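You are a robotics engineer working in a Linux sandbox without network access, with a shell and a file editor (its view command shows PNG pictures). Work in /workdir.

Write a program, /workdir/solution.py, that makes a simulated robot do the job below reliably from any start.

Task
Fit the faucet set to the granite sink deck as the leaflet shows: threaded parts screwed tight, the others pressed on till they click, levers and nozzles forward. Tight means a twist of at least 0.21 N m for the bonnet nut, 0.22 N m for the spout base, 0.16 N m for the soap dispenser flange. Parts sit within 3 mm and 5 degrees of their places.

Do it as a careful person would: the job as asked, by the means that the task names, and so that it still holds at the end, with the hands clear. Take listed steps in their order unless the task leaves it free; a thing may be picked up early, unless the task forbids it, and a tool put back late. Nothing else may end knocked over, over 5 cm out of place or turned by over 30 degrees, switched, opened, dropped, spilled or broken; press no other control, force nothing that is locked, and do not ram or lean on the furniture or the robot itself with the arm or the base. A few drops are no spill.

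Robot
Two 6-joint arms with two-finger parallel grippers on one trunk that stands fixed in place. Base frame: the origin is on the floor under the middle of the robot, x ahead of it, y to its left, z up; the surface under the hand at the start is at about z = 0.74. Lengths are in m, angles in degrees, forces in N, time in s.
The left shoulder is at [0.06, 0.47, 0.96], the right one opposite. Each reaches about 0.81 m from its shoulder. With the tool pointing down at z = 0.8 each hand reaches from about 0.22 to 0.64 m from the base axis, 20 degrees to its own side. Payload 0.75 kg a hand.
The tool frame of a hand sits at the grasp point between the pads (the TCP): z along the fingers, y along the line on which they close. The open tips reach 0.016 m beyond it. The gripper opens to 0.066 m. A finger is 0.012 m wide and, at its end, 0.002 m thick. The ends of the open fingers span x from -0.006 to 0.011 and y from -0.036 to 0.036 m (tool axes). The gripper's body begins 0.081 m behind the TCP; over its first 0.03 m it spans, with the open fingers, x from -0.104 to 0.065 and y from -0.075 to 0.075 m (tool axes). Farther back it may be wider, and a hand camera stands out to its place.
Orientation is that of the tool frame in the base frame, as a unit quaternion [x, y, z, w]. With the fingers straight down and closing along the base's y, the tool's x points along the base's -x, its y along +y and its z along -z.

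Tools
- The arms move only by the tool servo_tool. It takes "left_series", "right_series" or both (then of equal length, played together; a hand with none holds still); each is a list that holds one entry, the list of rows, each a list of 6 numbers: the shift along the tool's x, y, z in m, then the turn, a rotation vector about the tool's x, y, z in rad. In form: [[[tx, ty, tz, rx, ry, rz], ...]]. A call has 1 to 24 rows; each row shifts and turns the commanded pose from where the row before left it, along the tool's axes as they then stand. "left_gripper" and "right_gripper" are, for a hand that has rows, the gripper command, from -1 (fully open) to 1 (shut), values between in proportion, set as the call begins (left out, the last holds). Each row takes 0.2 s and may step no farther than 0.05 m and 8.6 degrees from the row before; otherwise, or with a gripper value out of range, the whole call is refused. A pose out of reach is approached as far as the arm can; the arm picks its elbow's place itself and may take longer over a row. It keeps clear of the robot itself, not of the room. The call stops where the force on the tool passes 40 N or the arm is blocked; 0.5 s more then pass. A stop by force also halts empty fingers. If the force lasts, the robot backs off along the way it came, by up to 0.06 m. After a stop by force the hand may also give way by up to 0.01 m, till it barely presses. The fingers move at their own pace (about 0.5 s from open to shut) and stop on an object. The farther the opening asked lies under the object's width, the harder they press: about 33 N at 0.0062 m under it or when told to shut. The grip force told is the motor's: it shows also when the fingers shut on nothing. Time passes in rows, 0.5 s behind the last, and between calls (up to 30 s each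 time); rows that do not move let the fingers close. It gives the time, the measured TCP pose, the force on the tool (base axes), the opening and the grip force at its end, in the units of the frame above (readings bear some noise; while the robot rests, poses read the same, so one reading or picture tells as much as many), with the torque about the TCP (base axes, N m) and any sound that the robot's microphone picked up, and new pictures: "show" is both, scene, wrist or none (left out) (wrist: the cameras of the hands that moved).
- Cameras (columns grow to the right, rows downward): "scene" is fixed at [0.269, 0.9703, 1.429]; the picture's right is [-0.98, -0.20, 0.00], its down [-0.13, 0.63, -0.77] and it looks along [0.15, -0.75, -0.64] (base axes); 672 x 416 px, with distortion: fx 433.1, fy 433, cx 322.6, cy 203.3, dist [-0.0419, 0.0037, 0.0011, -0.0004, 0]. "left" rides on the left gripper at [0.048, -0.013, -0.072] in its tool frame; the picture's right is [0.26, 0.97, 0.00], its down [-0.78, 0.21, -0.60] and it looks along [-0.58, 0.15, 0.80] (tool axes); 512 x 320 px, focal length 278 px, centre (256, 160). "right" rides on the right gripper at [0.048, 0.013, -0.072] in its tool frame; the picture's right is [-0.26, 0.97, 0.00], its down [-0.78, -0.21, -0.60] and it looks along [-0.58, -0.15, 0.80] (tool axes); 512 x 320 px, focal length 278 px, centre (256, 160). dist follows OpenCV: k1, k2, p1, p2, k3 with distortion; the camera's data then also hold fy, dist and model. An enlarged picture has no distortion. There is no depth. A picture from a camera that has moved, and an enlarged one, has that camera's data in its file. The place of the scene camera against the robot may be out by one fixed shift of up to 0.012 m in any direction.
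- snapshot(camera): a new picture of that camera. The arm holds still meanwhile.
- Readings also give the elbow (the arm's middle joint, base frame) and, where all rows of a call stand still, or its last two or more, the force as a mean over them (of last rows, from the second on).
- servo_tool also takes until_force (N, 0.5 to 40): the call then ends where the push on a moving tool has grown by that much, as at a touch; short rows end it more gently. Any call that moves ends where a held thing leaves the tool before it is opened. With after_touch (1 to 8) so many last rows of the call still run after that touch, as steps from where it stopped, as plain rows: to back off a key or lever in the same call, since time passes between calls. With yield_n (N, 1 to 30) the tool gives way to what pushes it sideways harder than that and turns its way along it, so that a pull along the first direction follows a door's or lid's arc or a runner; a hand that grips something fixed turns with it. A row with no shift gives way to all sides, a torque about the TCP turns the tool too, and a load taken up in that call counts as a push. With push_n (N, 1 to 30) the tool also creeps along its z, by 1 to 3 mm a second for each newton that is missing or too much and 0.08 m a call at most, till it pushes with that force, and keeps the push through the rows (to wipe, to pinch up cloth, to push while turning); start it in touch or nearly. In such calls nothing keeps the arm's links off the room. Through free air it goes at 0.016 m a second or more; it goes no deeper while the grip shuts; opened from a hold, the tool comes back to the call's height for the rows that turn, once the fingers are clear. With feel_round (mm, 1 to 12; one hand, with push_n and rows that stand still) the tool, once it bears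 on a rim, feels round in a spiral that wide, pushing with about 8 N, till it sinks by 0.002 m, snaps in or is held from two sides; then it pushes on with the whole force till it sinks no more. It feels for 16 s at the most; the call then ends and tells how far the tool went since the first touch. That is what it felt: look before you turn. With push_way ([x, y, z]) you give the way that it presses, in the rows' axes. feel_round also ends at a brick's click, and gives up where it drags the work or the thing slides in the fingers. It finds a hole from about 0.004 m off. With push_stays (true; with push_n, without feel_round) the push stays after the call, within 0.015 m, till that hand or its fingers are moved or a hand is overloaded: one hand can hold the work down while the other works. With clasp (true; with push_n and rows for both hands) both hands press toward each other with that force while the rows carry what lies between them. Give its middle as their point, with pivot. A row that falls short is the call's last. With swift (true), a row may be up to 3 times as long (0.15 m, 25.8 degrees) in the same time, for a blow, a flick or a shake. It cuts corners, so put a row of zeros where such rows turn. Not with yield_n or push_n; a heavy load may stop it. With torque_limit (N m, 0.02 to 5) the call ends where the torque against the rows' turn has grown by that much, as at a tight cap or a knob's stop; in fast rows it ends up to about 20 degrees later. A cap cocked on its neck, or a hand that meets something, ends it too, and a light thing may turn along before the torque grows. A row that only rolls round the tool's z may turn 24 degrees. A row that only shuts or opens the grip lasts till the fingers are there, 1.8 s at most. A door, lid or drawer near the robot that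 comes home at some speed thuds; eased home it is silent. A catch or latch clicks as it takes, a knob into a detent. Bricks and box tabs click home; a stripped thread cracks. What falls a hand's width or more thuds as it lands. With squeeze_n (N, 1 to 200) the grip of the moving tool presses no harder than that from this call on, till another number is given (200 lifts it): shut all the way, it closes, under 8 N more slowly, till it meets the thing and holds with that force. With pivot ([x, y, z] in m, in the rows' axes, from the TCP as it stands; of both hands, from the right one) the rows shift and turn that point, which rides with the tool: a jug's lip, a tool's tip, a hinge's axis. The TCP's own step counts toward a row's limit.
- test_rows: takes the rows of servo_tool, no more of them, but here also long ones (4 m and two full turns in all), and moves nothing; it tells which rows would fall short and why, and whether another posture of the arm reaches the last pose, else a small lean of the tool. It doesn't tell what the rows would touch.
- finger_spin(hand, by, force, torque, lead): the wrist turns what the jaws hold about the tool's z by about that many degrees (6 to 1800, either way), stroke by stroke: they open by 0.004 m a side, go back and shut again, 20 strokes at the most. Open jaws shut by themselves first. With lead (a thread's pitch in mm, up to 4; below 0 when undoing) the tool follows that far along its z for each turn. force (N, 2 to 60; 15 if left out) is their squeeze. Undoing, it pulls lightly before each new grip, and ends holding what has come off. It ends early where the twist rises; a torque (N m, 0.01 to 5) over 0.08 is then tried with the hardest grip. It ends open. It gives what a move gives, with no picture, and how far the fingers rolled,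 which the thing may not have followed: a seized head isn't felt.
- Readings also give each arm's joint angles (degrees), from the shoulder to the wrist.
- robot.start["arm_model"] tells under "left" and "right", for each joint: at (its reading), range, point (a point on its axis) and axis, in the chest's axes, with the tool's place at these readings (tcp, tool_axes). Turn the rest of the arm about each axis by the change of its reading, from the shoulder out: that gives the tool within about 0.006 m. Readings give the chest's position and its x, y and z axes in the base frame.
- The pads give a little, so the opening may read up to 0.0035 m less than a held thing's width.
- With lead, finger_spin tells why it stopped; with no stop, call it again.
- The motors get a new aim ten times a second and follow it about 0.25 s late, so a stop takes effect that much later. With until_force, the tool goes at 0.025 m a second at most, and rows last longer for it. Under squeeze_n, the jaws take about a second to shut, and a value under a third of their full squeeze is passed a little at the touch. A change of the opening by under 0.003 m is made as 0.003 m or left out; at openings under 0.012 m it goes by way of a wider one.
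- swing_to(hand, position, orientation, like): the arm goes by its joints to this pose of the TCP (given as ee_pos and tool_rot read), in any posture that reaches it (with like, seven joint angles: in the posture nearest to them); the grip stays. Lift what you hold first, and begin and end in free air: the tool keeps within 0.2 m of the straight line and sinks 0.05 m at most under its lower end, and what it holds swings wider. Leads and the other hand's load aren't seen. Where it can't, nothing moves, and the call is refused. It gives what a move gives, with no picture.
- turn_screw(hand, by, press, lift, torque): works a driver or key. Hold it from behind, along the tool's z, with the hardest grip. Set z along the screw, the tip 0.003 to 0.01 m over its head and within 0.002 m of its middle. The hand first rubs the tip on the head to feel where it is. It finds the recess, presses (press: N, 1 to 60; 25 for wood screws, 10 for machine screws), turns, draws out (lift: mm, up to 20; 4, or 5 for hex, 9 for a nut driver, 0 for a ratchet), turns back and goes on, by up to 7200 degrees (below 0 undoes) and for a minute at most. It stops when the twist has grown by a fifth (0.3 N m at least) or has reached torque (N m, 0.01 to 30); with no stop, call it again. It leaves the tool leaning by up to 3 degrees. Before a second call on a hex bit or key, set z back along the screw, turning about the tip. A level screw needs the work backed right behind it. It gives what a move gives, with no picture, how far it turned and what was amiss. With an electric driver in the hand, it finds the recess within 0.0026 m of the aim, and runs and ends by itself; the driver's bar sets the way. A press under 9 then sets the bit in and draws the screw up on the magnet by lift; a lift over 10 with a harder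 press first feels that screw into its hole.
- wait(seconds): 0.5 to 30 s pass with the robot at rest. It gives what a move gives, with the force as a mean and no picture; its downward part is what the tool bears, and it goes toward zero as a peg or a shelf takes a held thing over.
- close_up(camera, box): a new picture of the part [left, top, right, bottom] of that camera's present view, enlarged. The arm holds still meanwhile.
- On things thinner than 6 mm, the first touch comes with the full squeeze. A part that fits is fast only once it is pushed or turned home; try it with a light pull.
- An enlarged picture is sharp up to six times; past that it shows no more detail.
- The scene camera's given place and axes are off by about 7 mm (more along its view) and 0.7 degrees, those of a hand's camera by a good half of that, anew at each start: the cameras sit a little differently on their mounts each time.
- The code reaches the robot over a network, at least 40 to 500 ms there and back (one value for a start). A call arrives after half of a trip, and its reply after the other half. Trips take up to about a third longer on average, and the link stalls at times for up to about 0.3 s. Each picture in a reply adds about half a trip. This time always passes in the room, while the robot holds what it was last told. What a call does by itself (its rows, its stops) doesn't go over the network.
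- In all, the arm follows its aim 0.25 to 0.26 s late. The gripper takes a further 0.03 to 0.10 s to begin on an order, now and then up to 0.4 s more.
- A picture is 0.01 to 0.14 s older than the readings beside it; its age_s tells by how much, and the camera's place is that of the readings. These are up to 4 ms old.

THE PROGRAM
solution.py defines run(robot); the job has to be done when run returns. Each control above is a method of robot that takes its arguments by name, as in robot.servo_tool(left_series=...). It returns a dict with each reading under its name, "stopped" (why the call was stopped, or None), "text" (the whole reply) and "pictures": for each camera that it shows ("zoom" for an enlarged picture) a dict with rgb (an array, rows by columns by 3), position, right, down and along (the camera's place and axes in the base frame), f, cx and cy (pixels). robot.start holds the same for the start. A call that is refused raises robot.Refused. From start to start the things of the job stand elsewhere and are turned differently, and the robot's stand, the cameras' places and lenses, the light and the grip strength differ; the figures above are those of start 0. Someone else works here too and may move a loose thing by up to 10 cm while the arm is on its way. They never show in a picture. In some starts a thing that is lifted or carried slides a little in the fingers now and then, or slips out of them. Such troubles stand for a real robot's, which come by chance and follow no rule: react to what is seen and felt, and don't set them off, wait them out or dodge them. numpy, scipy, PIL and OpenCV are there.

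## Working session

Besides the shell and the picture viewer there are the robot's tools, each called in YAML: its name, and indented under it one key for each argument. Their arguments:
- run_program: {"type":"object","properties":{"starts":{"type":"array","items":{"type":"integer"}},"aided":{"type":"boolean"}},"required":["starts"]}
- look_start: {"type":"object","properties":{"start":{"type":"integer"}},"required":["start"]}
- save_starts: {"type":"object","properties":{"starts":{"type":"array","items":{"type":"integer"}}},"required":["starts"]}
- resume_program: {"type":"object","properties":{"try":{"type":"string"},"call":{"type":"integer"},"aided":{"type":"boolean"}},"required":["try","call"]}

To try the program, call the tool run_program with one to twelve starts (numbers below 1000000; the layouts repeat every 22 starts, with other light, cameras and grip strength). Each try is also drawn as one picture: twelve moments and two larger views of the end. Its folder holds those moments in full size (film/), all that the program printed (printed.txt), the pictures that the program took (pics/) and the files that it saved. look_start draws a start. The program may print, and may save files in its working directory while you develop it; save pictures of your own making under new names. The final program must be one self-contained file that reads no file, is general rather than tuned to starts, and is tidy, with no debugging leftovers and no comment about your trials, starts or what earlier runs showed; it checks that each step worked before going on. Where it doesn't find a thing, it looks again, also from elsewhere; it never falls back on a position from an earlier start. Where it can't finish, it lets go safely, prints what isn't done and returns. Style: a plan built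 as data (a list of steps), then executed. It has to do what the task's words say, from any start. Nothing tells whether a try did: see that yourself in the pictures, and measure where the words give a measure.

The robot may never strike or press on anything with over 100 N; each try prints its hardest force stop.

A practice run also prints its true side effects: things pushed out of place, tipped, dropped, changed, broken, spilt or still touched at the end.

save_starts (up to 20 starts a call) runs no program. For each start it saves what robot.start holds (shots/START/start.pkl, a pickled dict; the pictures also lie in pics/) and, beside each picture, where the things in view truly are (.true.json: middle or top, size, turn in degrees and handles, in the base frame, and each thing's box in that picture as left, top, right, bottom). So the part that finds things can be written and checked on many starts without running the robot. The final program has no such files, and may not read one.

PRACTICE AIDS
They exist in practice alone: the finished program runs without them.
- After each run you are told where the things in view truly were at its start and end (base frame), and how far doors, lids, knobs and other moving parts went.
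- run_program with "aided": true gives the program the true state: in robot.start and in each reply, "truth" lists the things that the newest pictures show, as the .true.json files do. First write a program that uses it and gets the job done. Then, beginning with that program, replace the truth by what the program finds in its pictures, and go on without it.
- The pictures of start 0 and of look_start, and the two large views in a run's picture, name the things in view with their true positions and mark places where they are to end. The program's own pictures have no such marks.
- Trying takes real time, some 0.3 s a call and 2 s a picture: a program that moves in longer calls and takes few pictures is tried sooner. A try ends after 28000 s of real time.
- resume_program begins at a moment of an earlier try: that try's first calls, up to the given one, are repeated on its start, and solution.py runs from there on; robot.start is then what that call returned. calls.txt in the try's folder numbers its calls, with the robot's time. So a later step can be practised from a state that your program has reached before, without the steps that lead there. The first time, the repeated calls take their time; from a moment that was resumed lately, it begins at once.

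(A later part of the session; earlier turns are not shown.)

```bash
cd /workdir; cat src/85_deck.py src/90_job.py | head -c 29000
```

```text
# ---------------------------------------------------------------- making room behind the deck

# The studs by which each end of the deck can be pulled. Parts that are clicked on would come off.
HANDLES = {-1: "air gap body", 1: "soap stud"}
AWKWARD = 5.0
ASTRAY = 40 * MM


def swung(deck, side, distance):
    """The deck's pose once the foot on one side has come forward by a distance, while the other has stayed."""
    return about(deck @ shift(0, -side * DECK_FOOT), turn(2, side * np.sign(deck[0, 0]) * distance / (2 * DECK_FOOT))) @ deck


class Shifter(Fitter):
    """Slides the deck forward, end by end, to get at a part behind it or to bring a station nearer, and back in the end."""

    def __init__(self, robot):
        super().__init__(robot)
        self.deck_place, self.tow_left = None, 42 * MM

    def survey(self, steps):
        super().survey(steps)
        if self.deck_place is None:
            self.deck_place = self.scene.deck.pose

    def under(self, deck, things, margin):
        """The things that the deck would meet or cover at a pose."""
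        return [thing for thing in things
                if (np.abs(apply(inverse(deck) @ thing.pose, thing.shape.sparse)) < [0.047 + margin, 0.244, 0.068]).all(1).any()]

    def fits(self, *decks):
        fixtures = self.scene.of_kind(*FIXTURES)
        return not any(self.under(deck, fixtures, 0.01) or abs(heading(inverse(self.deck_place) @ deck)) > 21 * DEG for deck in decks)

    def on_deck_at(self, deck, coming=()):
        return [thing.moved(deck @ inverse(self.scene.deck.pose)) for thing in [*self.scene.on_deck(), *coming]]

    def handle(self, side):
        """The stud at one end of the deck, as long as it is bare."""
        stud = self.scene.of_kind(HANDLES[side])[0]
        return stud if sum(np.linalg.norm((thing.pose - stud.pose)[:2, 3]) < 0.01 for thing in self.scene.on_deck()) == 1 else None

    def pull_for(self, thing, coming):
        """The side to pull first, and the deck's pose then and in the end, to get at a part; None if that is not called for."""
        scene, grasps, deck = self.scene, self.router.grasps(thing), self.scene.deck.pose

        def awkwardness(pose):
            relief = scene.relief(thing, things=scene.of_kind(*FIXTURES) + self.on_deck_at(pose, coming))
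            return min(grasps.rate(arm, thing.pose, relief, 2 * AWKWARD).min() for arm in self.arms)

        if thing.middle[0] < deck[0, 3] + 0.05 or awkwardness(deck) < AWKWARD:
            return None
        enough = awkwardness(shift(-0.25) @ deck) + 1
        if awkwardness(deck) <= enough:
            return None
        pulls = itertools.combinations_with_replacement(np.arange(0, 0.121, 0.02), 2)
        for (short, long), side in itertools.product(sorted(pulls, key=lambda pull: sum(pull) + 0.6 * pull[1])[1:], (1, -1)):
            halfway = swung(deck, side, long)
            end = swung(halfway, -side, short)
            if self.handle(side) and (not short or self.handle(-side)) and self.fits(halfway, end) and awkwardness(end) < enough:
                return side, swung(halfway, side, 0.008), shift(-0.008) @ end
        return None

    def pull_near(self, step, thing):
        """Likewise, for a station that is too far out for the arm to lift its heavy part there."""
        grasps, deck, side = self.router.grasps(thing), self.scene.deck.pose, np.sign(STATIONS[step.station])
        if not grasps.weight or not self.handle(side):
            return None
        move = self.router.next_move(thing, self.home(step), step)

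        def strain(pose):
            return grasps.strain(move.arm, pose @ inverse(deck) @ move.pose, move.grasp)[0]

        poses = [pose for pose in (swung(deck, side, distance) for distance in np.arange(0.04, 0.101, 0.01))
                 if self.fits(pose) and (self.deck_place - pose)[0, 3] < 1.15 * ASTRAY]
        if not move.final or strain(deck) < 0.4 or not poses:
            return None
        pose = min(poses, key=lambda pose: max(strain(pose), 0))
        return side, pose, pose

    def swing_deck(self, side, angle):
        """Moves the tool along with one end of the deck as that swings by an angle."""
        arm, pivot = self.arm, self.scene.deck.pose @ shift(0, -side * DECK_FOOT)
        motions = about(pivot, turn(2, np.linspace(0, angle, int(abs(angle) / (0.6 * DEG)) + 2)[1:]))
        arm.play(arm.through(motions @ arm.target))
        arm.learn_trim((1, 1, 0))
        arm.play([arm.goal], rest=4)
        lag = shift(*(arm.pose - arm.target)[:2, 3])
        self.scene.move_deck(lag @ motions[-1])
        arm.trim = arm.trim * [0, 0, 1]
        arm.glide(lag @ arm.target)

    def drag(self, side, pose):
        """Takes the deck by the stud on one side, and swings it to a pose."""
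        deck, handle = self.scene.deck.pose, self.handle(side)
        move = self.router.drag(handle, pose @ inverse(deck))
        if move.cost >= HOPELESS:
            return False
        self.use(move.arm)
        self.follow_deck([self.look_at(handle, handle.pose @ move.grasp)], handle.middle)
        self.grab(handle, move)
        self.swing_deck(side, heading(inverse(deck) @ pose))
        self.let_go()
        return True

    def push_back(self):
        """Pushes the deck back with the fingertips, end by end, while it is astray."""
        scene, feet = self.scene, np.array([[0, DECK_FOOT, 0], [0, -DECK_FOOT, 0]])
        for _ in range(3):
            deck = scene.deck.pose
            astray = (apply(self.deck_place, feet) - apply(deck, feet))[:, 0]
            side = 1 - 2 * astray.argmax()
            back = swung(deck, side, min(0.01 - astray.max(), 0))
            if astray.mean() < 1.2 * ASTRAY or not self.fits(back):
                return
            edge = deck @ shift(-np.sign(deck[0, 0]) * 0.05, side * 0.205, -0.012) @ turn(2, math.pi * (deck[0, 0] < 0))
            arm, tool = self.router.nudge(edge, back @ inverse(deck))
            self.use(arm)
            self.follow_deck([self.look_at(scene.of_kind(HANDLES[side])[0], tool)], edge[:3, 3])
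            tool = scene.deck.pose @ inverse(deck) @ tool
            arm.fingers(0)
            self.travel(shift(-0.03) @ tool)
            arm.approach(tool, unit(edge[:3, 0]))
            self.swing_deck(side, heading(inverse(deck) @ back))
            arm.glide(shift(-0.03) @ arm.target)

    def shift_deck(self, shifting):
        """Makes the first swing of a shift, after clearing away the parts in its way; returns whether it did."""
        if not shifting:
            return False
        scene, (side, halfway, end) = self.scene, shifting
        for _ in range(12):
            ahead = [other for other in scene.things if other.is_part and (other.middle - scene.deck.middle)[0] < 0]
            in_the_way = self.under(halfway, ahead, 0.018) + self.under(end, ahead, 0.018)
            if not in_the_way:
                return self.drag(side, halfway)
            move = self.router.clear_away(in_the_way[0], [*self.on_deck_at(shift(-0.02) @ halfway), *self.on_deck_at(shift(-0.02) @ end)])
            if self.pick_up(in_the_way[0], move):
                self.set_down(move.pose)
        return False

    def tow(self, step, thing):
        """Draws a heavy part a little nearer in its stand, if the arm can't lift it where it is; returns whether it set out to."""
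        if not self.router.grasps(thing).weight or thing.pose[2, 2] < 0.9 or self.in_line(step, thing.pose):
            return False
        move = self.router.next_move(thing, self.home(step), step)
        strain = self.router.grasps(thing).strain(move.arm, thing.pose, move.grasp)[0]
        distance = min(0.012 + 0.05 * strain, self.tow_left)
        if strain < 0.1 or distance < 0.01:
            return False
        if self.aim_at(thing, move):
            self.grab(thing, move)
            arm, self.tow_left = self.arm, self.tow_left - distance
            for _ in range(3):
                arm.glide(shift(*distance / 3 * unit((arm.shoulder - thing.middle) * [1, 1, 0])) @ arm.target, step=0.003)
                arm.learn_trim((0.7, 0.7, 0))
            self.let_go()
        return True
# ---------------------------------------------------------------- the job

ATTEMPTS = 8
TIME_LIMIT = 5200
HEIGHT_TOLERANCE = 3 * MM
TURN_TOLERANCE = 2.5 * DEG


class Job(Shifter):
    """Works through a plan, and starts a step over when it goes wrong."""

    def __init__(self, robot, plan):
        super().__init__(robot)
        self.troubles = (Failed, robot.Refused, ArithmeticError, LookupError, ValueError, cv2.error)
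        self.to_do = list(plan)

    def part_for(self, step):
        things = [thing for thing in self.scene.of_kind(step.part) if thing.loose]
        if not things:
            raise Lost(f"the {step.part} can't be found")
        return min(things, key=lambda thing: np.linalg.norm((thing.pose - self.home(step))[:3, 3]))

    def mount(self, step, thing, latched=False):
        """Brings a part to its station, by as many moves as that takes, and fastens it; returns whether it got fast."""
        for _ in range(8):
            move = self.router.next_move(thing, shift(z=step.slides * step.ring * MM) @ self.home(step), step)
            if not self.aim_at(thing, move):
                continue
            try:
                self.grab(thing, move)
                if latched:
                    self.pull_off()
                    self.router.setbacks.append(move)
                self.lift()
                if move.final:
                    return self.slip_on(step, move.pose) if step.ring else self.insert(step, move.pose)
                self.set_down(move.pose)
            except Failed:
                self.router.setbacks.append(move)
                raise
            if move.topples:
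                raise Lost(f"the {step.part} was tipped over to get at it")
            latched = False
        raise Failed(f"the {step.part} can't be brought to its station")

    def finish(self, step, thing, fast):
        """Checks a part on its station, and presses, turns or refits it until it sits right."""
        presses = nudges = 0
        for _ in range(14):
            height, turned = self.check(step, thing)
            if step.swivels and abs(turned) > min(TURN_TOLERANCE + nudges * DEG / 2, step.leeway * DEG):
                self.straighten(step, thing, -np.sign(turned) * min(1 + nudges, 4) * DEG)
                nudges += abs(turned) < 8 * DEG
            elif self.has_to_come_off(step, thing):
                fast = self.mount(step, thing, latched=step.clicks)
            elif fast and height < HEIGHT_TOLERANCE + presses * MM:
                return
            elif presses < 3:
                fast, presses = self.fasten_again(step, thing), presses + 1
            else:
                break
        raise Failed(f"the {step.part} does not sit right")

    def make_room(self, step):
        """Shifts the deck or the stand if a step calls for that; returns whether anything may have moved.

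        Before a stud that serves as a handle is covered, the needs of all later steps are looked after as well.
        """
        if self.tow(step, self.part_for(step)):
            return True
        coming = []
        for step in self.to_do if step.station in HANDLES.values() else [step]:
            for thing in [self.part_for(step)] if any(thing.loose for thing in self.scene.of_kind(step.part)) else ():
                if self.shift_deck(self.pull_for(thing, coming) or self.pull_near(step, thing)):
                    return True
                coming.append(Thing(thing.kind, thing.shape, self.home(step)))
        return False

    def fit(self, step):
        for _ in range(6):
            if not self.make_room(step):
                break
            self.survey(self.to_do)
        thing = self.part_for(step)
        self.finish(step, thing, not self.in_line(step, thing.pose) and self.mount(step, thing))
        thing.pose, thing.loose = self.seated(step, thing), False

    def free_hand(self):
        """Takes the hand away from the work, and leaves on the table what it holds."""
        arm = self.arm
        arm.push = 0
        if self.load and not self.load.loose:
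            self.let_go()
        elif self.load:
            self.set_down(self.router.aside(arm, self.load, self.hold))
        else:
            arm.fingers(max(arm.gap, (1 - arm.grip) / 2 * GRIP_OPEN))
            self.back_off()

    def carry_out(self):
        """Fits the parts one by one; those that it could not fit stay in to_do."""
        failures, surveyed = 0, False
        while self.to_do and failures < ATTEMPTS and max(arm.reply["time_s"] for arm in self.arms) < TIME_LIMIT:
            step = self.to_do[0]
            try:
                if failures:
                    self.free_hand()
                if not surveyed:
                    self.survey(self.to_do)
                surveyed = True
                self.fit(step)
                print(f"{step.part} fitted at the {step.station}")
                self.to_do, self.router.setbacks, failures = self.to_do[1:], [], 0
            except self.troubles as trouble:
                print(f"{step.part}: {trouble}")
                failures, surveyed = failures + 1, False

    def withdraw(self):
        """Tidies up, lets go of everything and parks the arm."""
        for action in [self.push_back] * (not self.to_do) + [self.free_hand, self.park]:
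            try:
                action()
            except self.troubles as trouble:
                print(trouble)


def run(robot):
    job = Job(robot, PLAN)
    job.carry_out()
    job.withdraw()
    print("Not done: " + ", ".join(step.part for step in job.to_do) if job.to_do else "All parts are fitted.")
```

```bash
cd /workdir; cat src/50_grasp.py src/60_route.py | head -c 29500
```

```text
# ---------------------------------------------------------------- grasps

SPINS = np.arange(0, 360, 5) * DEG
PITCHES = np.arange(-175, 181, 5) * DEG
PADS = shift(3 * MM, 0, 9 * MM)


@dataclass(frozen=True)
class Grip:
    """A round or many-sided stretch of a part's axis that the fingers may close on (mm, degrees).

    Only a firm grip serves to fasten the part. On a soft part the fingers shut no farther than a given gap.
    The stretch may also lie on a nozzle that sticks out at some height. One with sides is held by two flats,
    since it turns in the fingers if it is held by its corners.
    """
    low: float
    high: float
    width: float
    opening: float = 0.0
    sides: int = 0
    cost: float = 0.0
    shut: float = 0.0
    depth: float = 9.0
    steepest: float = 62.0
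    firm: bool = True
    nozzle: float = 0.0

    @property
    def frame(self):
        return shift(z=self.nozzle * MM) @ turn(1, math.pi / 2 * bool(self.nozzle))

    @property
    def gap(self):
        return min((self.opening or self.width + 16) * MM, GRIP_OPEN)

    def poses(self):
        """Tool poses in the part's frame, by spin about the stretch and pitch from its top."""
        length, pitch = self.high - self.low, PITCHES
        pad_z = 16.5 - np.minimum(min(length / 2, self.depth), max(self.depth, 9) - 3 * np.sin(pitch) ** 2)
        pad_x = 3 + np.clip(2 * np.sin(2 * pitch), -1, 1) * max(0, 5 - length / 3)
        corners = (16.5 - pad_z) * -np.cos(pitch) - (np.array([[-2], [8]]) - pad_x) * np.sin(pitch)
        middle = (self.low + self.high) / 2
        height = np.where(np.cos(pitch) > 0, np.maximum(middle, self.low - corners.min(0)), np.minimum(middle, self.high - corners.max(0)))
        return self.frame @ turn(2, SPINS)[:, None] @ shift(z=height * MM) @ hand_down(0, pitch) @ shift(-pad_x * MM, 0, -pad_z * MM)


GRIPS = {
    "gasket": [Grip(-depth, 3 + depth, 52, 66, cost=cost, shut=46.5) for depth, cost in ((4.5, 0), (2, 1.5), (0, 3))],
    "cartridge": [Grip(27, 36, 12.6, 30)],
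    "spout base": [Grip(14, 34, 36)],
    "nut": [Grip(2.5, 15, 32, sides=6), Grip(2.5, 15, 36, 48, cost=2, firm=False)],
    "escutcheon": [Grip(10, 29, 45.5)],
    "lever": [Grip(14, 30, 27, sides=8), Grip(20, 30, 27, sides=8, cost=0.5),
              Grip(28, 42, 10.5, 22, cost=12, depth=5, firm=False, nozzle=21)],
    "button": [Grip(10, 17, 22, 36)],
    "cap": [Grip(2.5, 15, 35.4), Grip(10, 16, 35.4, 45, cost=2, depth=3.5, firm=False)],
    "cover": [Grip(27, 51, 42.5, 58)],
    "flange": [Grip(9, 22, 31)],
    "holder": [Grip(23, 40, 32), Grip(33, 40, 31, 41, cost=2, depth=3.5, firm=False)],
    "pump": [Grip(53.5, 61, 22, 32), Grip(63, 78, 7, 17, cost=0.3, depth=5), Grip(30, 50, 12, 22, cost=0.3),
             Grip(53.5, 61, 22, 31, cost=1.5, depth=3), Grip(30, 50, 12, 21, cost=1.5, depth=2.7)],
    "pump head": [Grip(3, 20, 23, sides=8), Grip(14, 21, 23, 33, cost=2, depth=3.5, firm=False),
                  Grip(18, 36, 6.8, 18, cost=2, firm=False, nozzle=18), Grip(18, 30, 6.8, 18, cost=12, depth=4, firm=False, nozzle=18)],
    "sprayer": [Grip(34, 58, 24), Grip(60, 80, 25.5, cost=0.1), Grip(88, 106, 26.8, cost=0.2),
                Grip(34, 58, 24, 31, cost=1.5), Grip(10, 28, 20, 28, cost=2, firm=False)],
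    "spout": [Grip(low, low + 20, 20, 38, cost=low / 100, depth=12, steepest=82) for low in (52, 72, 92, 112)],
    "air gap body": [Grip(12, 32, 30)],
    "soap stud": [Grip(4, 15, 20)],
}
# The top faces that the fingertips can press on: inner and outer radius, and height (mm).
TOPS = {"gasket": (14, 26, 3), "lever": (4.5, 12, 32), "button": (0, 10, 18.5), "cap": (0, 16, 16), "cover": (0, 16, 57.5),
        "holder": (11.7, 15.4, 40), "pump head": (0, 10, 22)}
KEYED = ("lever", "pump head", "sprayer", "spout")
# The parts whose weight matters (N), with their centres of gravity (mm).
WEIGHTS = {"spout": (5.0, (37, 0, 125))}
# The torques that the shoulder can lift against, and that a part can put on the pads without turning (N m).
SHOULDER_TORQUE, PAD_TORQUE = 12.4, 0.09

# How a part can rest on the table: the lean of its axis and its roll about it (degrees), and how unusual that is.
STANDING, UPSIDE_DOWN = (0, 0, 0), (180, 0, 1)
RESTS = {
    "gasket": [STANDING],
    "cartridge": [STANDING, (79.6, 0, 1)],
    "spout base": [STANDING, (105, 0, 1), UPSIDE_DOWN],
    "nut": [STANDING, (90, 0, 1), UPSIDE_DOWN],
    "escutcheon": [STANDING, (97, 0, 1), UPSIDE_DOWN],
    "lever": [STANDING, (93.5, 82.5, 1), (93.5, -82.5, 1), (174, 0, 1)],
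    "button": [STANDING, (45, 0, 1), UPSIDE_DOWN],
    "cap": [STANDING, (90, 0, 1), UPSIDE_DOWN],
    "cover": [STANDING, (90, 0, 0)],
    "flange": [STANDING, (107, 0, 1), UPSIDE_DOWN],
    "holder": [STANDING, (105, 0, 1), (56, 0, 1), UPSIDE_DOWN],
    "pump": [(81, 0, 0)],
    "pump head": [STANDING, (90, 81, 1), (90, -81, 1), UPSIDE_DOWN],
    "sprayer": [(89, 90, 0), (89, -90, 0)],
    "spout": [(91, 90, 1), (91, -90, 1)],
}


def family(kind):
    """The kind without its colour."""
    return kind.split(" ", 1)[1] if kind.startswith(("red ", "blue ", "hot ", "cold ")) else kind


class Grasps:
    """All the ways to hold one kind of part, as arrays by grip, spin and pitch."""

    def __init__(self, kind, shape, hand):
        self.hand, self.grips, self.keyed = hand, GRIPS[family(kind)], family(kind) in KEYED
        self.round = not self.keyed and not self.grips[0].sides
        self.poses = np.array([grip.poses() for grip in self.grips])
        self.rests = rest_poses(kind, shape)
        self.weight, self.balance = WEIGHTS.get(kind, (0.0, None))
        self.costs = np.zeros(self.poses.shape[:3])
        self.flimsy = np.reshape([0 if grip.firm else np.inf for grip in self.grips], (-1, 1, 1))
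        for grip, poses, costs in zip(self.grips, self.poses, self.costs):
            costs += grip.cost
            if kind == "spout":
                costs += np.where(np.abs(np.cos(SPINS)) < 0.6, (np.cos(SPINS) / 0.3) ** 2, np.inf)[:, None]
            if grip.sides:
                costs[np.abs(wrap(SPINS - math.pi / grip.sides, 2 * math.pi / grip.sides)) > 3 * DEG] += 3 if self.keyed else np.inf
            points = np.vstack([hand.points(gap) - [0, 0, back] for gap in ((grip.width + 7) * MM, grip.gap) for back in (0, 15 * MM)])
            room = self.room(shape, shape.solid, poses if self.keyed else poses[:1], points, np.tile(np.array([0.5, 0.5, 6])[hand.margins], 4))
            costs += np.where(room < 0, np.inf, 0)
            if self.keyed:
                places = apply(inverse(grip.frame), (np.moveaxis(np.indices(shape.solid.shape), 0, -1) - 1) * shape.cell + shape.low)
                outlying = shape.solid & (np.linalg.norm(places[..., :2], axis=-1) >= (grip.width / 2 + 2.5) * MM)
                room = self.room(shape, outlying, poses, hand.points(grip.width * MM), 0)
                costs += np.where(room < 1.5, np.inf, np.maximum(4 - room, 0) / 1.5)

    @staticmethod
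    def room(shape, solid, poses, points, needed):
        """By how many mm more than needed the points of the hand clear, at each pose, some cells of a shape."""
        room = ndimage.distance_transform_edt(~np.pad(solid, 14)) * shape.cell / MM
        cells = (np.clip(shape.cells(apply(row, points)) + 14, 0, np.array(room.shape) - 1) for row in poses)
        return np.array([(room[tuple(np.moveaxis(row, -1, 0))] - needed).min(-1) for row in cells])

    def strain(self, arm, pose, grasps):
        """By how much the shoulder and the pads are overtaxed when the part is lifted from a pose (N m)."""
        tools, middle = pose @ grasps, (pose @ shift(*np.multiply(self.balance, MM)))[:3, 3]
        on_pads = (np.cross(middle - (tools @ PADS)[..., :3, 3], self.weight * UP) * tools[..., :3, 1]).sum(-1)
        return arm.loads(arm.solve(tools), (5, middle, self.weight))[1] - SHOULDER_TORQUE, np.abs(on_pads) - PAD_TORQUE

    def rate(self, arm, pose, relief, budget=np.inf, any_spin=False):
        """Cost of each grasp for a part at this pose: infinite where the arm can't take and lift it within the budget."""
        costs = self.costs.min(1, keepdims=True) + 0 * self.poses[..., 0, 0] if any_spin else self.costs.copy()
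        costs[-self.poses[..., :3, 2] @ pose[2, :3] < math.cos(self.grips[0].steepest * DEG)] = np.inf
        index = costs < budget
        costs[index] += posture_costs(arm, pose @ self.poses[index])
        if self.weight:
            index = costs < budget
            costs[index] += [5, 100] @ np.maximum(self.strain(arm, pose, self.poses[index]), 0)
        for k, grip in enumerate(self.grips):
            for gap, dip in ((grip.gap, 3.5 * MM), (grip.width * MM, 0.5 * MM)):
                for index in np.array_split(np.argwhere((costs < budget)[k]), 6):
                    points = apply(pose @ self.poses[(k, *index.T)], self.hand.points(gap))
                    costs[(k, *index.T)] += relief.crowding(points, self.hand.margins, dip) / 2
        return np.where(costs < budget, costs, np.inf)

    def shared(self, costs):
        """A round part may be turned in the hand at no cost, so any spin counts for all."""
        return costs if self.keyed else np.broadcast_to(costs.min(1, keepdims=True), costs.shape)


def posture_costs(arm, tools):
    """Infinite where the arm can't stand at the tool pose, just above it and just behind it; else low for an easy posture."""
    behind = tools @ shift(z=-0.035)
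    q, above = arm.solve(tools), arm.solve(shift(z=0.05) @ tools)
    back, camera = arm.solve(behind, q), (behind @ [0.058, 0, -0.08, 1])[..., [0, 2]]
    fine = (arm.comfortable(q) & arm.comfortable(above) & arm.reaches(back) & (np.abs(q[..., 3] - above[..., 3]) < 40 * DEG)
            & (tools[..., 0, 3] - arm.hand * tools[..., 0, 2] > 0.16) & (camera > np.add(BODY, 0.018)).any(-1))
    bend, kink = np.minimum(q[..., 2], above[..., 2]) - arm.crank, np.minimum(np.abs(q[..., 4]), np.abs(above[..., 4]))
    cost = (((tools[..., 2, 0] + 0.35) / 0.6) ** 2 + (tools[..., 2, 1] / 0.5) ** 2 + (22 * DEG / bend) ** 3 + (27 * DEG / kink) ** 3
            + (q[..., 1] / (67 * DEG)) ** 20 + (back[..., 2] / (152 * DEG)) ** 30 + (q[..., 3] / (100 * DEG)) ** 4 + (q[..., 5] / (140 * DEG)) ** 4)
    return np.where(fine, cost, np.inf)


def rest_poses(kind, shape):
    """The poses in which a part lies on the plane z = 0 with its middle over the origin, each with how unusual it is."""
    poses = []
    for lean, roll, oddness in RESTS.get(family(kind), ()):
        pose = turn(1, lean * DEG) @ turn(2, roll * DEG)
        middle = apply(pose, shape.middle[None])[0]
        poses.append((shift(-middle[0], -middle[1], -apply(pose, shape.points)[:, 2].min()) @ pose, oddness))
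    return poses
# ---------------------------------------------------------------- routes

DETOUR, DEAD_END, HOPELESS = 2.5, 30, 60


@dataclass
class Move:
    """Take a part with this arm and grasp, and bring it to the pose, which is its goal, a rest or one from which it topples."""
    cost: float
    arm: Arm
    grip: Grip
    grasp: np.ndarray
    pose: np.ndarray
    final: bool
    topples: bool = False

    def __lt__(self, other):
        return self.cost < other.cost


def stroke_costs(costs, steps):
    """Cost of starting at each spin and turning clockwise by so many steps of spin."""
    return np.mean([np.roll(costs, k, 1) for k in range(steps + 1)], 0)


class Router:
    """Chooses the arm and grasp that get a part to its goal, if need be by way of a free spot on the table."""

    def __init__(self, scene, arms):
        self.scene, self.arms, self.known, self.setbacks = scene, arms, {}, []

    def grasps(self, thing):
        if thing.kind not in self.known:
            self.known[thing.kind] = Grasps(thing.kind, thing.shape, self.scene.hand)
        return self.known[thing.kind]

    def best(self, grasps, arm, taking, leaving, pose, final):
        """The cheapest move, given the costs of the grasps at both ends."""
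        total = taking + grasps.shared(leaving)
        grip, spin, pitch = np.unravel_index(total.argmin(), total.shape)
        if not grasps.keyed:
            pose = pose @ turn(2, SPINS[leaving[grip, :, pitch].argmin()] - SPINS[spin])
        return Move(total.min(), arm, grasps.grips[grip], grasps.poses[grip, spin, pitch], pose, final)

    def aversion(self, grasps, arm):
        """Extra cost of the grasps that are like those of moves which went wrong, the more the oftener that happened."""
        costs = np.zeros(grasps.costs.shape)
        for count, move in enumerate(self.setbacks):
            same_pitch = np.exp(-((grasps.poses[..., 2, :3] - move.grasp[2, :3]) ** 2).sum(-1) / 0.07)
            same_spin = (grasps.poses[..., :3, 1] @ move.grasp[:3, 1]) ** 2
            costs += (move.arm is arm) * 2 ** (count + 1) * same_pitch * (1 + same_spin)
        return np.minimum(costs, 18)

    def spots(self, relief, radius):
        """Free places among the things on the table, the roomiest first."""
        area = ConvexHull(self.scene.area).equations
        grid = np.stack(np.meshgrid(np.arange(0.27, 0.6, 0.006), np.arange(-0.5, 0.5, 0.006)), -1).reshape(-1, 2)
        grid = grid[(grid @ area[:, :2].T + area[:, 2] < -radius).all(1)]
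        room = cv2.distanceTransform((relief.maps[0] < relief.table).astype(np.uint8), cv2.DIST_L2, 5)[relief.cells(grid)] * relief.CELL
        spots = []
        for index in np.argsort(np.abs(grid[:, 1]) / 6 - np.minimum(room, radius + 0.04)):
            if room[index] > radius and all(np.linalg.norm(grid[index] - spot) > 0.045 for spot in spots):
                spots.append(grid[index])
        return spots[:24]

    def onward(self, grasps, pose, relief, finishing, budget):
        """Cost of taking a part up again from this pose and getting it home."""
        upright = pose[2, 2] > 0.99 and grasps.round
        rest = {arm: grasps.shared(costs) + self.aversion(grasps, arm) for arm, costs in finishing.items()}
        return min((grasps.rate(arm, pose, relief, budget - costs, upright) + costs).min() for arm, costs in rest.items())

    def with_caution(self, search, thing, *details):
        """The move that a search finds with wide margins round all things, else with narrower ones."""
        for caution in (1.0, 0.33, 0.0):
            move = search(thing, *details, self.scene.relief(thing, caution))
            if move.cost < HOPELESS:
                return move
        raise Failed(f"there is no way to get at the {thing.kind}")

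    def next_move(self, thing, goal, step):
        return self.with_caution(self.search, thing, goal, step)

    def next_turn(self, thing, goal):
        return self.with_caution(self.search_turn, thing, goal)

    def regrasp(self, thing, threaded):
        return self.with_caution(self.search_hold, thing, threaded)

    def push_on(self, thing):
        return self.with_caution(self.search_push, thing)

    def search(self, thing, goal, step, relief):
        """The first move of the cheapest way to bring a part to its goal."""
        grasps = self.grasps(thing)
        taking = {arm: grasps.rate(arm, thing.pose, relief) + self.aversion(grasps, arm) for arm in self.arms}
        fitting = {arm: grasps.rate(arm, goal, relief, any_spin=not grasps.keyed) + grasps.flimsy for arm in self.arms}
        if step.twist:
            fitting = {arm: np.minimum(stroke_costs(costs, 12), stroke_costs(costs, 6) + 1.5) for arm, costs in fitting.items()}
        best = min(self.best(grasps, arm, taking[arm], fitting[arm], goal, True) for arm in self.arms)
        best.cost, finishing = min(best.cost, HOPELESS), dict(fitting)
        for angle in np.arange(-160, 181, 20) * DEG if thing.kind == "sprayer" else ():
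            pose, detour = goal @ turn(2, angle), DETOUR + abs(angle)
            for arm in self.arms:
                leaving = grasps.rate(arm, pose, relief, best.cost - detour) + detour + grasps.flimsy
                finishing[arm] = np.minimum(finishing[arm], leaving)
                best = min(best, self.best(grasps, arm, taking[arm], leaving, pose, True))
        least = DETOUR + 1 + sum(min(costs.min() for costs in end.values()) for end in (taking, finishing))
        for pose, detour in self.stopovers(thing, relief):
            if best.cost <= least:
                break
            for arm in self.arms:
                budget = best.cost - detour - min(costs.min() for costs in finishing.values()) - grasps.shared(taking[arm])
                leaving = grasps.rate(arm, shift(z=2.5 * MM) @ pose, relief, budget, grasps.round)
                move = self.best(grasps, arm, taking[arm], leaving + detour, pose, False)
                if move < best:
                    progress = angle_between(thing.pose[:3, 2], UP) - angle_between(pose[:3, 2], UP)
                    move.cost += min(self.onward(grasps, pose, relief, finishing, best.cost - move.cost), DEAD_END - 5 * progress)
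                    best = min(best, move)
        if best.cost > DEAD_END and STANDING in RESTS[family(thing.kind)]:
            return next(self.topplings(thing, taking, relief), best)
        return best

    def topplings(self, thing, taking, relief):
        """Moves that let a part which lies awkwardly go just over a free spot, so that it lands another way; the most upright first."""
        grasps, spots = self.grasps(thing), self.spots(relief, 0.04)[:3]
        for lean in np.arange(0, angle_between(thing.pose[:3, 2], UP) - 45 * DEG, 15 * DEG):
            moves = [Move(HOPELESS, *[None] * 5)]
            for spot, yaw, roll, arm in itertools.product(spots, SPINS[::9], SPINS[::18] if grasps.keyed else [0], self.arms):
                pose = turn(2, yaw) @ turn(1, lean) @ turn(2, roll)
                pose = shift(*spot, self.scene.table + 0.015 - apply(pose, thing.shape.sparse)[:, 2].min()) @ pose
                leaving = grasps.rate(arm, pose, relief, min(moves).cost - grasps.shared(taking[arm]), grasps.round)
                moves.append(self.best(grasps, arm, taking[arm], leaving, pose, False))
            if min(moves).cost < HOPELESS:
                yield replace(min(moves), topples=True)

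    def search_turn(self, thing, goal, relief):
        """The move that turns a part in its seat as far as it can towards its goal."""
        grasps, moves = self.grasps(thing), []
        angle = heading(inverse(thing.pose) @ goal)
        for arm in self.arms:
            worst = grasps.rate(arm, thing.pose, relief)
            for turned in np.linspace(0, angle, int(abs(angle) / (15 * DEG)) + 2)[1:]:
                pose = thing.pose @ turn(2, turned)
                worst = np.maximum(worst, grasps.rate(arm, pose, relief, np.where(np.isfinite(worst), np.inf, 0)))
                moves.append(self.best(grasps, arm, worst, 10 * abs(angle - turned), pose, True))
        return min(moves)

    def search_hold(self, thing, threaded, relief):
        """The move that takes hold of a part where it is."""
        grasps, moves = self.grasps(thing), []
        for arm in self.arms:
            costs = grasps.rate(arm, thing.pose, relief) + grasps.flimsy
            if threaded:
                costs += stroke_costs(grasps.rate(arm, thing.pose, relief, any_spin=True), 6)
            moves.append(self.best(grasps, arm, costs, np.zeros_like(costs), thing.pose, True))
        return min(moves)

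    def search_push(self, thing, relief):
        """The move that sets the fingertips on a part's top, as upright as can be."""
        inner, outer, height = TOPS[family(thing.kind)]
        grip, moves = Grip(height, height, 0, inner + outer - 2), []
        grasps = (turn(2, SPINS)[:, None] @ shift(z=height * MM) @ hand_down(0, PITCHES[np.abs(PITCHES) < 50 * DEG])).reshape(-1, 4, 4)
        grasps = grasps @ shift(-3 * MM, 0, -16.5 * MM)
        tools = thing.pose @ grasps
        shared = relief.crowding(apply(tools, self.scene.hand.points(grip.gap)), self.scene.hand.margins) + 30 * (1 + grasps[:, 2, 2])
        for arm in self.arms:
            costs = shared + posture_costs(arm, tools)
            moves.append(Move(costs.min(), arm, grip, grasps[costs.argmin()], thing.pose, True))
        return min(moves)

    def drag(self, handle, motion):
        """The move that holds a stud while the deck makes a motion, best with one finger behind it."""
        scene, grasps = self.scene, self.grasps(handle)
        after = [thing if thing.loose else thing.moved(motion) for thing in scene.things if thing is not handle]
        ends = (handle.pose, scene.relief(handle)), (motion @ handle.pose, scene.relief(things=after))
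        slip = 5 * (1 - np.abs((handle.pose @ grasps.poses)[..., :3, 1] @ unit((ends[1][0] - handle.pose)[:3, 3])))
        costs = {arm: sum(grasps.rate(arm, *end) for end in ends) + slip for arm in self.arms}
        return min(self.best(grasps, arm, costs[arm], np.zeros_like(costs[arm]), motion @ handle.pose, True) for arm in self.arms)

    def nudge(self, edge, motion):
        """The arm and tool pose with which the shut fingers push along an edge's x while it makes a motion."""
        yaws, tilts = np.meshgrid(np.arange(-60, 61, 10) * DEG, np.arange(20, 71, 5) * DEG)
        tools = edge @ hand_down(yaws.ravel(), tilts.ravel()) @ shift(-3 * MM, 0, -16.5 * MM)
        shared = self.scene.relief().crowding(apply(shift(-0.02) @ tools, self.scene.hand.points(0)), self.scene.hand.margins)
        shared += 3 * (1 - tools[:, :3, 2] @ edge[:3, 0])
        costs = [shared + posture_costs(arm, tools) + posture_costs(arm, motion @ tools) for arm in self.arms]
        if np.min(costs) >= HOPELESS:
            raise Failed("there is no way to push the deck back")
        which, index = np.unravel_index(np.argmin(costs), np.shape(costs))
        return self.arms[which], tools[index]

    def clear_away(self, thing, coming):
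        """The move that takes a part to a spot which stays free when other things come."""
        grasps, moves = self.grasps(thing), [Move(HOPELESS, *[None] * 5)]
        later = self.scene.relief(thing, things=self.scene.things + coming)
        taking = {arm: np.minimum(*[grasps.rate(arm, thing.pose, self.scene.relief(thing, caution)) + risk for caution, risk in ((1, 0), (0.33, 3))])
                  for arm in self.arms}
        for (pose, detour), arm in itertools.product(self.stopovers(thing, later), self.arms):
            if min(moves).cost > DETOUR + 1 + taking[arm].min():
                leaving = grasps.rate(arm, shift(z=2.5 * MM) @ pose, later, min(moves).cost - detour - grasps.shared(taking[arm]), grasps.round)
                moves.append(self.best(grasps, arm, taking[arm], leaving + detour, pose, False))
        if min(moves).cost >= HOPELESS:
            raise Failed(f"there is no way to clear the {thing.kind} away")
        return min(moves)

    def aside(self, arm, thing, hold):
        """A pose on the table at which an arm can leave the part that it holds, else the one where it took it."""
        relief, hand, options = self.scene.relief(thing), self.scene.hand, [(HOPELESS, thing.pose)]
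        for pose, detour in self.stopovers(thing, relief):
            poses = pose @ turn(2, [0] if self.grasps(thing).keyed else SPINS[::3])
            tools = shift(z=2.5 * MM) @ poses @ inverse(hold)
            costs = detour + posture_costs(arm, tools) + relief.crowding(apply(tools, hand.points(arm.gap + 0.012)), hand.margins)
            options.append((costs.min(), poses[costs.argmin()]))
        return min(options, key=MERIT)[1]

    def stopovers(self, thing, relief):
        """Poses in which a part can be left on the table and taken anew, with the cost of doing so."""
        grasps = self.grasps(thing)
        for spot in self.spots(relief, 0.02):
            for rest, oddness in grasps.rests:
                for yaw in SPINS[::6] if grasps.keyed or abs(rest[2, 2]) < 0.99 else [0] if grasps.round else SPINS[:12:3]:
                    pose = shift(*spot, self.scene.table) @ turn(2, yaw) @ rest
                    if not relief.touches(apply(pose, thing.shape.sparse), 2).any():
                        yield pose, DETOUR + 2 * oddness
```

```bash
cd /workdir; cat src/70_work.py | head -c 29500
```

```text
# ---------------------------------------------------------------- handling parts

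LIFTS = np.array([25, 50, 90, 140, 200, 260]) * MM
FOUND = 0.25


def corners(shape):
    return np.array(list(itertools.product(*zip(shape.low, shape.high))))


class Handler:
    """Moves one arm at a time, takes parts and lets go of them."""

    def __init__(self, robot):
        self.arms = [Arm(robot, "left"), Arm(robot, "right")]
        self.scene = Scene()
        self.router = Router(self.scene, self.arms)
        self.random = np.random.default_rng(0)
        self.arm = None
        self.load = self.hold = self.grip = None
        self.rival_holds, self.second_looks = [], 0

    # -- getting about

    def use(self, arm):
        if self.arm is not arm:
            self.park()
        self.arm = arm

    def park(self):
        self.travel(shift(0.22, 0.55 * self.arm.side, 1.12) @ hand_down(0, 0))

    def clear(self, path, relief, margin=3):
        """Whether the hand and its load keep clear of all things along a path of joint vectors."""
        points = self.scene.hand.points(self.arm.gap)
        if self.load:
            points = np.vstack([points, apply(self.hold, self.load.shape.sparse)])
        else:
            points = np.vstack([points, self.scene.hand.points((1 - self.arm.grip) / 2 * GRIP_OPEN)[:-len(self.scene.hand.body)]])
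        points = apply(self.arm.chain(path)[-1], points)
        return (points[..., 2].min() > relief.table + relief.margins[margin] and points[..., 0].min() > 0.02
                and not relief.touches(points, margin).any())

    def column(self, q, relief):
        """Joint vectors that lift the hand from q stage by stage, drawn in or out as far as the reach and the load demand."""
        arm, stages, drawn = self.arm, [q], 0.0
        tool = arm.chain(q)[-1]
        inward = unit((arm.shoulder - tool[:3, 3]) * [1, 1, 0])
        for lift in LIFTS:
            draws = drawn + 0.015 * bool(arm.burden) + np.array(sorted(np.arange(-0.06, 0.1, 0.005), key=abs))
            options = arm.solve(shift(*(lift * UP + draws[:, None] * inward).T) @ tool, stages[-1])
            fine = np.flatnonzero(arm.reaches(options))
            if not len(fine) or self.clear(stages[-1][None], relief, 1) and not self.clear(np.linspace(stages[-1], options[fine[0]], 4), relief, 0):
                break
            stages, drawn = stages + [options[fine[0]]], draws[fine[0]]
        return stages

    def levelled(self, path):
        """A path with the wrist so changed that the load leans no more than it has to, as far as the wrist can."""
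        arm = self.arm
        tools = arm.chain(path)[-1]
        axes = (tools @ self.hold)[:, :3, 2]
        wanted = unit(np.linspace(axes[0], axes[-1], len(path)))
        turns = unit(np.cross(axes, wanted)) * np.arccos(np.clip((axes * wanted).sum(1, keepdims=True), -1, 1))
        wrists = shift(*(tools @ shift(z=-arm.hand))[:, :3, 3].T)
        for share in (1, 0.75, 0.5, 0.25):
            level = arm.solve(about(wrists, from_step(np.hstack([0 * turns, share * turns]))) @ tools, path)
            if arm.reaches(level)[1:-1].all() and np.abs(np.diff(level, axis=0)).max() < 25 * DEG:
                return level
        return path

    def way_to(self, start, end, relief):
        """Via points that go up from the start, across and down to the end; None if there are none."""
        ups, downs = self.column(start, relief), self.column(end, relief)
        for i, j in sorted(itertools.product(range(len(ups)), range(len(downs))), key=sum):
            near = np.abs(ups[i] - downs[j]).max() < 15 * DEG
            across, careful = np.linspace(ups[i], downs[j], 8 if near else 30), self.arm.burden and not near
            across = self.levelled(across) if careful else across
            if self.clear(across, relief, 2 if near else 3):
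                return (ups[1:i + 1] + ups[i:i + 1] * (i > 0) + list(across[1:-1] if careful else [])
                        + downs[j:j + 1] * (j > 0) + downs[j::-1])
        return None

    def travel(self, tool, restarts=3, **options):
        """Goes to a tool pose by a free way. Under a heavy load the shoulder may stall, so such a way is begun anew."""
        arm, relief = self.arm, self.scene.relief(self.load)
        end = arm.solve(tool)
        if np.isnan(end).any():
            raise Failed("out of reach")
        if not arm.aim_known:
            arm.swing(arm.goal)
        vias = self.way_to(arm.goal, end, relief)
        if vias is None:
            home = arm.solve(shift(0.3, 0.25 * arm.side, 1.1) @ hand_down(-0.5 * arm.side, 0.2))
            halves = self.way_to(arm.goal, home, relief), self.way_to(home, end, relief)
            if None in halves:
                raise Failed("no free way")
            vias = halves[0] + halves[1]
        arm.trim = np.zeros(3)
        arm.journey(arm.legs(vias), **options)
        self.feel_load()
        if arm.cut_short and arm.burden and restarts:
            self.travel(tool, restarts - 1, **options)
        elif arm.cut_short:
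            raise Lost("the arm was stopped on its way")

    def reach(self, tool):
        """Goes up and round to a tool pose nearby if something stands in the straight way to it."""
        arm = self.arm
        if not self.clear(np.linspace(arm.goal, arm.solve(tool, arm.goal), 12), self.scene.relief(self.load), 1):
            self.travel(tool)

    def standoff(self, tool):
        """The tool pose drawn back along the fingers until the hand is clear of all things, as far as the arm can."""
        arm, relief = self.arm, self.scene.relief()
        backs = tool @ shift(z=-np.array([0.025, 0.035, 0.05, 0.065, 0.08, 0.11]))
        for margin, (back, q) in itertools.product((2, 1, 0), zip(backs, arm.solve(backs, arm.solve(tool)))):
            if arm.reaches(q) and self.clear(q[None], relief, margin):
                return back
        return backs[1]

    def back_off(self):
        with contextlib.suppress(Failed):
            self.arm.glide(self.standoff(self.arm.target), step=0.008)

    # -- looking

    @staticmethod
    def places_near(tool, rises):
        """Tool poses above and behind the given one, and how far off each is."""
        back = unit(tool[:3, 0] * [1, 1, 0])
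        offsets = np.array(list(itertools.product(range(-45, 130, 15), range(-30, 35, 15), rises))) * MM
        offsets = offsets @ [back, np.cross(UP, back), UP]
        return list(zip(shift(*offsets.T) @ tool, 4 * np.linalg.norm(offsets, axis=1)))

    def cameras(self, arm, yaws, tilts):
        """Tool poses at the origin, and for each the place of the camera and its free line of sight."""
        tools = hand_down(yaws * DEG, tilts * DEG) @ turn(0, self.random.uniform(-15, 15, len(yaws)) * DEG)
        cameras = tools @ inverse(arm.sample.tool) @ arm.sample.pose
        return tools, cameras[:, :3, 3], unit(cameras[:, :3, 2] - 0.15 * cameras[:, :3, 1])

    def places_round(self, thing):
        """Tool poses of any orientation that look obliquely at a thing, and how awkward each is."""
        arm, count = self.arm, 900
        tools, eyes, sights = self.cameras(arm, self.random.uniform(-180, 180, count), self.random.uniform(-75, 35, count))
        farther = self.random.uniform(0, 0.1, count)
        tools = shift(*(thing.middle - eyes - (0.11 + 1.5 * thing.shape.radius + farther)[:, None] * sights).T) @ tools
        awkward = 0.5 + 1.5 * farther + 0.5 * np.abs(sights[:, 2] + 0.72)
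        return list(zip(*(values[arm.comfortable(arm.solve(tools))] for values in (tools, awkward))))

    def lookout(self, places, points, blockers=(), margin=3):
        """Of (tool pose, cost), the free pose from which the camera best sees the points past the fingers and the load."""
        arm, relief = self.arm, self.scene.relief(self.load)
        view = arm.sample.with_gap(arm.gap if self.load else (1 - arm.grip) / 2 * GRIP_OPEN)
        views = [view.within(view.tool @ inverse(tool)) for tool, _ in places]
        hopes = np.array([moved.shows(points).mean() - cost for moved, (_, cost) in zip(views, places)])
        options = []
        for index in np.argsort(-hopes):
            if options and (len(options) > 50 or hopes[index] < max(options, key=MERIT)[0]):
                break
            tool, cost = places[index]
            q = arm.solve(tool)
            if arm.comfortable(q) and self.clear(q[None], relief, margin):
                in_front = list(blockers) + ([(self.load.shape, tool @ self.hold)] if self.load else [])
                options.append((views[index].shows(points, in_front).mean() - cost, tool))
        if not options:
            raise Failed("no place to look from")
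        return max(options, key=MERIT)[1]

    def look_at(self, thing, tool=None, steepness=0.0, frontal=False):
        """A view of the thing, from near a tool pose if that shows enough of it.

        It is rather not flatter than a slope, and if frontal rather not from the thing's side.
        """
        points, eye = apply(thing.pose, thing.shape.sparse), (inverse(self.arm.sample.tool) @ self.arm.sample.pose)[:, 3]
        places = self.places_round(thing) + (self.places_near(tool, (30, 50, 70, 100)) if tool is not None else [])
        sights = [unit((place @ eye)[:3] - thing.middle) for place, _ in places]
        places = [(place, cost + 2 * max(steepness - sight[2], 0) + frontal * (sight @ thing.pose[:3, 1]) ** 2)
                  for (place, cost), sight in zip(places, sights)]
        self.arm.set_gap(GRIP_OPEN)
        self.travel(self.lookout(places, points[::len(points) // 60 + 1], self.scene.around(thing.middle, thing)), show="wrist")
        return self.arm.view()

    def sight(self, thing, view):
        """Corrects the pose of a resting thing. A small part may prove to rest in another way than it seemed to from above."""
        others = self.scene.around(thing.middle, thing)
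        lean = 0.2 if thing.pose[2, 2] > 0.999 and thing.kind != "spout" else 1.5
        pose, score = locate(thing.shape, thing.pose, [view], (3.5, 3.5, 1.2, lean, lean, 5), others=others)
        if score < FOUND and thing.is_part and thing.shape.radius < 0.025:
            rests = [shift(*thing.middle[:2], self.scene.table) @ turn(2, yaw) @ rest
                     for rest, _ in self.router.grasps(thing).rests for yaw in (SPINS[::6] if abs(rest[2, 2]) < 0.99 else [0])]
            pose, score = max((locate(thing.shape, rest, [view], (3, 3, 1, 1, 1, 12), others=others) for rest in rests), key=operator.itemgetter(1))
            score -= 0.1
        if score < FOUND:
            raise Lost(f"the {thing.kind} is not where it was")
        thing.pose = pose

    @property
    def squash(self):
        """How a soft load is narrowed between the fingers."""
        squashed = self.grip.shut and self.arm.gap < (self.grip.shut + 2.5) * MM
        return np.diag([1, self.arm.gap / (self.grip.width * MM) if squashed else 1, 1, 1])

    def match_hold(self, hold, views, spread, frame, others):
        """The hold near a given one that best matches views in the tool's frame, and its score."""
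        seen, score = locate(self.load.shape, self.squash @ hold, views, spread, frame, others)
        return seen @ inverse(self.squash @ hold) @ hold, score

    def measure_hold(self):
        """Finds how the load lies in the fingers. One camera can be misled, so a large slide is noted as doubtful."""
        self.feel_load()
        arm, load = self.arm, self.load
        view = arm.view().enlarged(apply(arm.pose @ self.hold, corners(load.shape)))
        others = [(shape, inverse(view.tool) @ pose) for shape, pose in self.scene.around(view.tool[:3, 3], load)]
        searches = [((1.2, 0.4, 1.2, 1, 1.5, 1), PADS), ((3.5, 0.4, 3.5, 1.5, 7, 2), PADS)]
        if not self.router.grasps(load).round:
            searches.append(((1, 1, 1, 1, 1, 9), self.hold @ shift(z=self.grip.low * MM)))
        (kept, score), *slides = [self.match_hold(self.hold, [view.within(view.tool)], *search, others) for search in searches]
        slid, rival = max(slides, key=operator.itemgetter(1))
        if 0 < max(score, rival) < FOUND:
            raise Failed(f"the {load.kind} lies badly in the fingers")
        if rival > score + 0.05:
            self.rival_holds += [kept, slid]
        self.hold = slid if rival > score + (0.05 if self.grip.shut else 0.09) else kept

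    def feel_load(self):
        """Makes sure of the load: a soft one by the force of the grip, any other by the gap."""
        if self.load and (self.arm.squeeze < 1 if self.grip.shut else self.arm.gap < max(self.grip.width - 8, 2) * MM):
            kind, self.load, self.arm.burden = self.load.kind, None, 0.0
            raise Lost(f"the {kind} is not in the fingers")

    # -- taking and letting go

    def aim_at(self, thing, move):
        """Looks at a thing from near the grasp; returns False if it has shifted so far that the move has to be planned anew."""
        self.use(move.arm)
        planned = thing.pose @ move.grasp
        self.sight(thing, self.look_at(thing, planned, 0.7 if abs(thing.pose[2, 2]) < 0.5 else 0.5))
        change = to_step(inverse(planned) @ thing.pose @ move.grasp)
        shifted = np.linalg.norm(change[:3]) > (5 + 3 * self.second_looks) * MM or np.linalg.norm(change[3:]) > 25 * DEG
        self.second_looks = self.second_looks + 1 if shifted else 0
        return not shifted

    def grab(self, thing, move):
        arm, tool = self.arm, thing.pose @ move.grasp
        arm.set_gap(move.grip.gap)
        self.travel(self.standoff(tool))
        if not arm.approach(tool, tool[:3, 2], slack=7 * MM):
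            raise Lost(f"the fingers met something on their way to the {thing.kind}")
        for gap in move.grip.shut + np.array([7, 3.5, 0]) if move.grip.shut else [0]:
            arm.fingers(gap * MM)
        self.load, self.hold, self.grip = thing, inverse(arm.pose) @ thing.pose, move.grip
        self.hold[1, 3], self.rival_holds, arm.clicks = inverse(move.grasp)[1, 3], [], 0
        self.feel_load()

    def lift(self):
        self.arm.burden = self.router.grasps(self.load).weight
        self.arm.glide(shift(z=0.048) @ self.arm.target, step=0.008, show="wrist")
        self.measure_hold()

    def let_go(self):
        arm = self.arm
        if self.load.loose:
            self.load.pose = arm.pose @ self.hold
        self.load, arm.burden = None, 0.0
        arm.fingers(self.grip.gap)
        if not arm.aim_known:
            arm.swing(arm.q)
        self.back_off()

    def set_down(self, pose):
        thing, tool = self.load, pose @ inverse(self.hold)
        self.travel(shift(z=0.03) @ tool)
        if not self.arm.approach(shift(z=-MM) @ tool, -UP):
            self.arm.ease()
        self.let_go()
        thing.pose = shift(*((thing.pose - pose)[:3, 3] * [1, 1, 0])) @ pose

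    def pick_up(self, thing, move):
        """Takes and lifts a thing; returns False if the move has to be planned anew."""
        if not self.aim_at(thing, move):
            return False
        self.grab(thing, move)
        self.lift()
        return True
```

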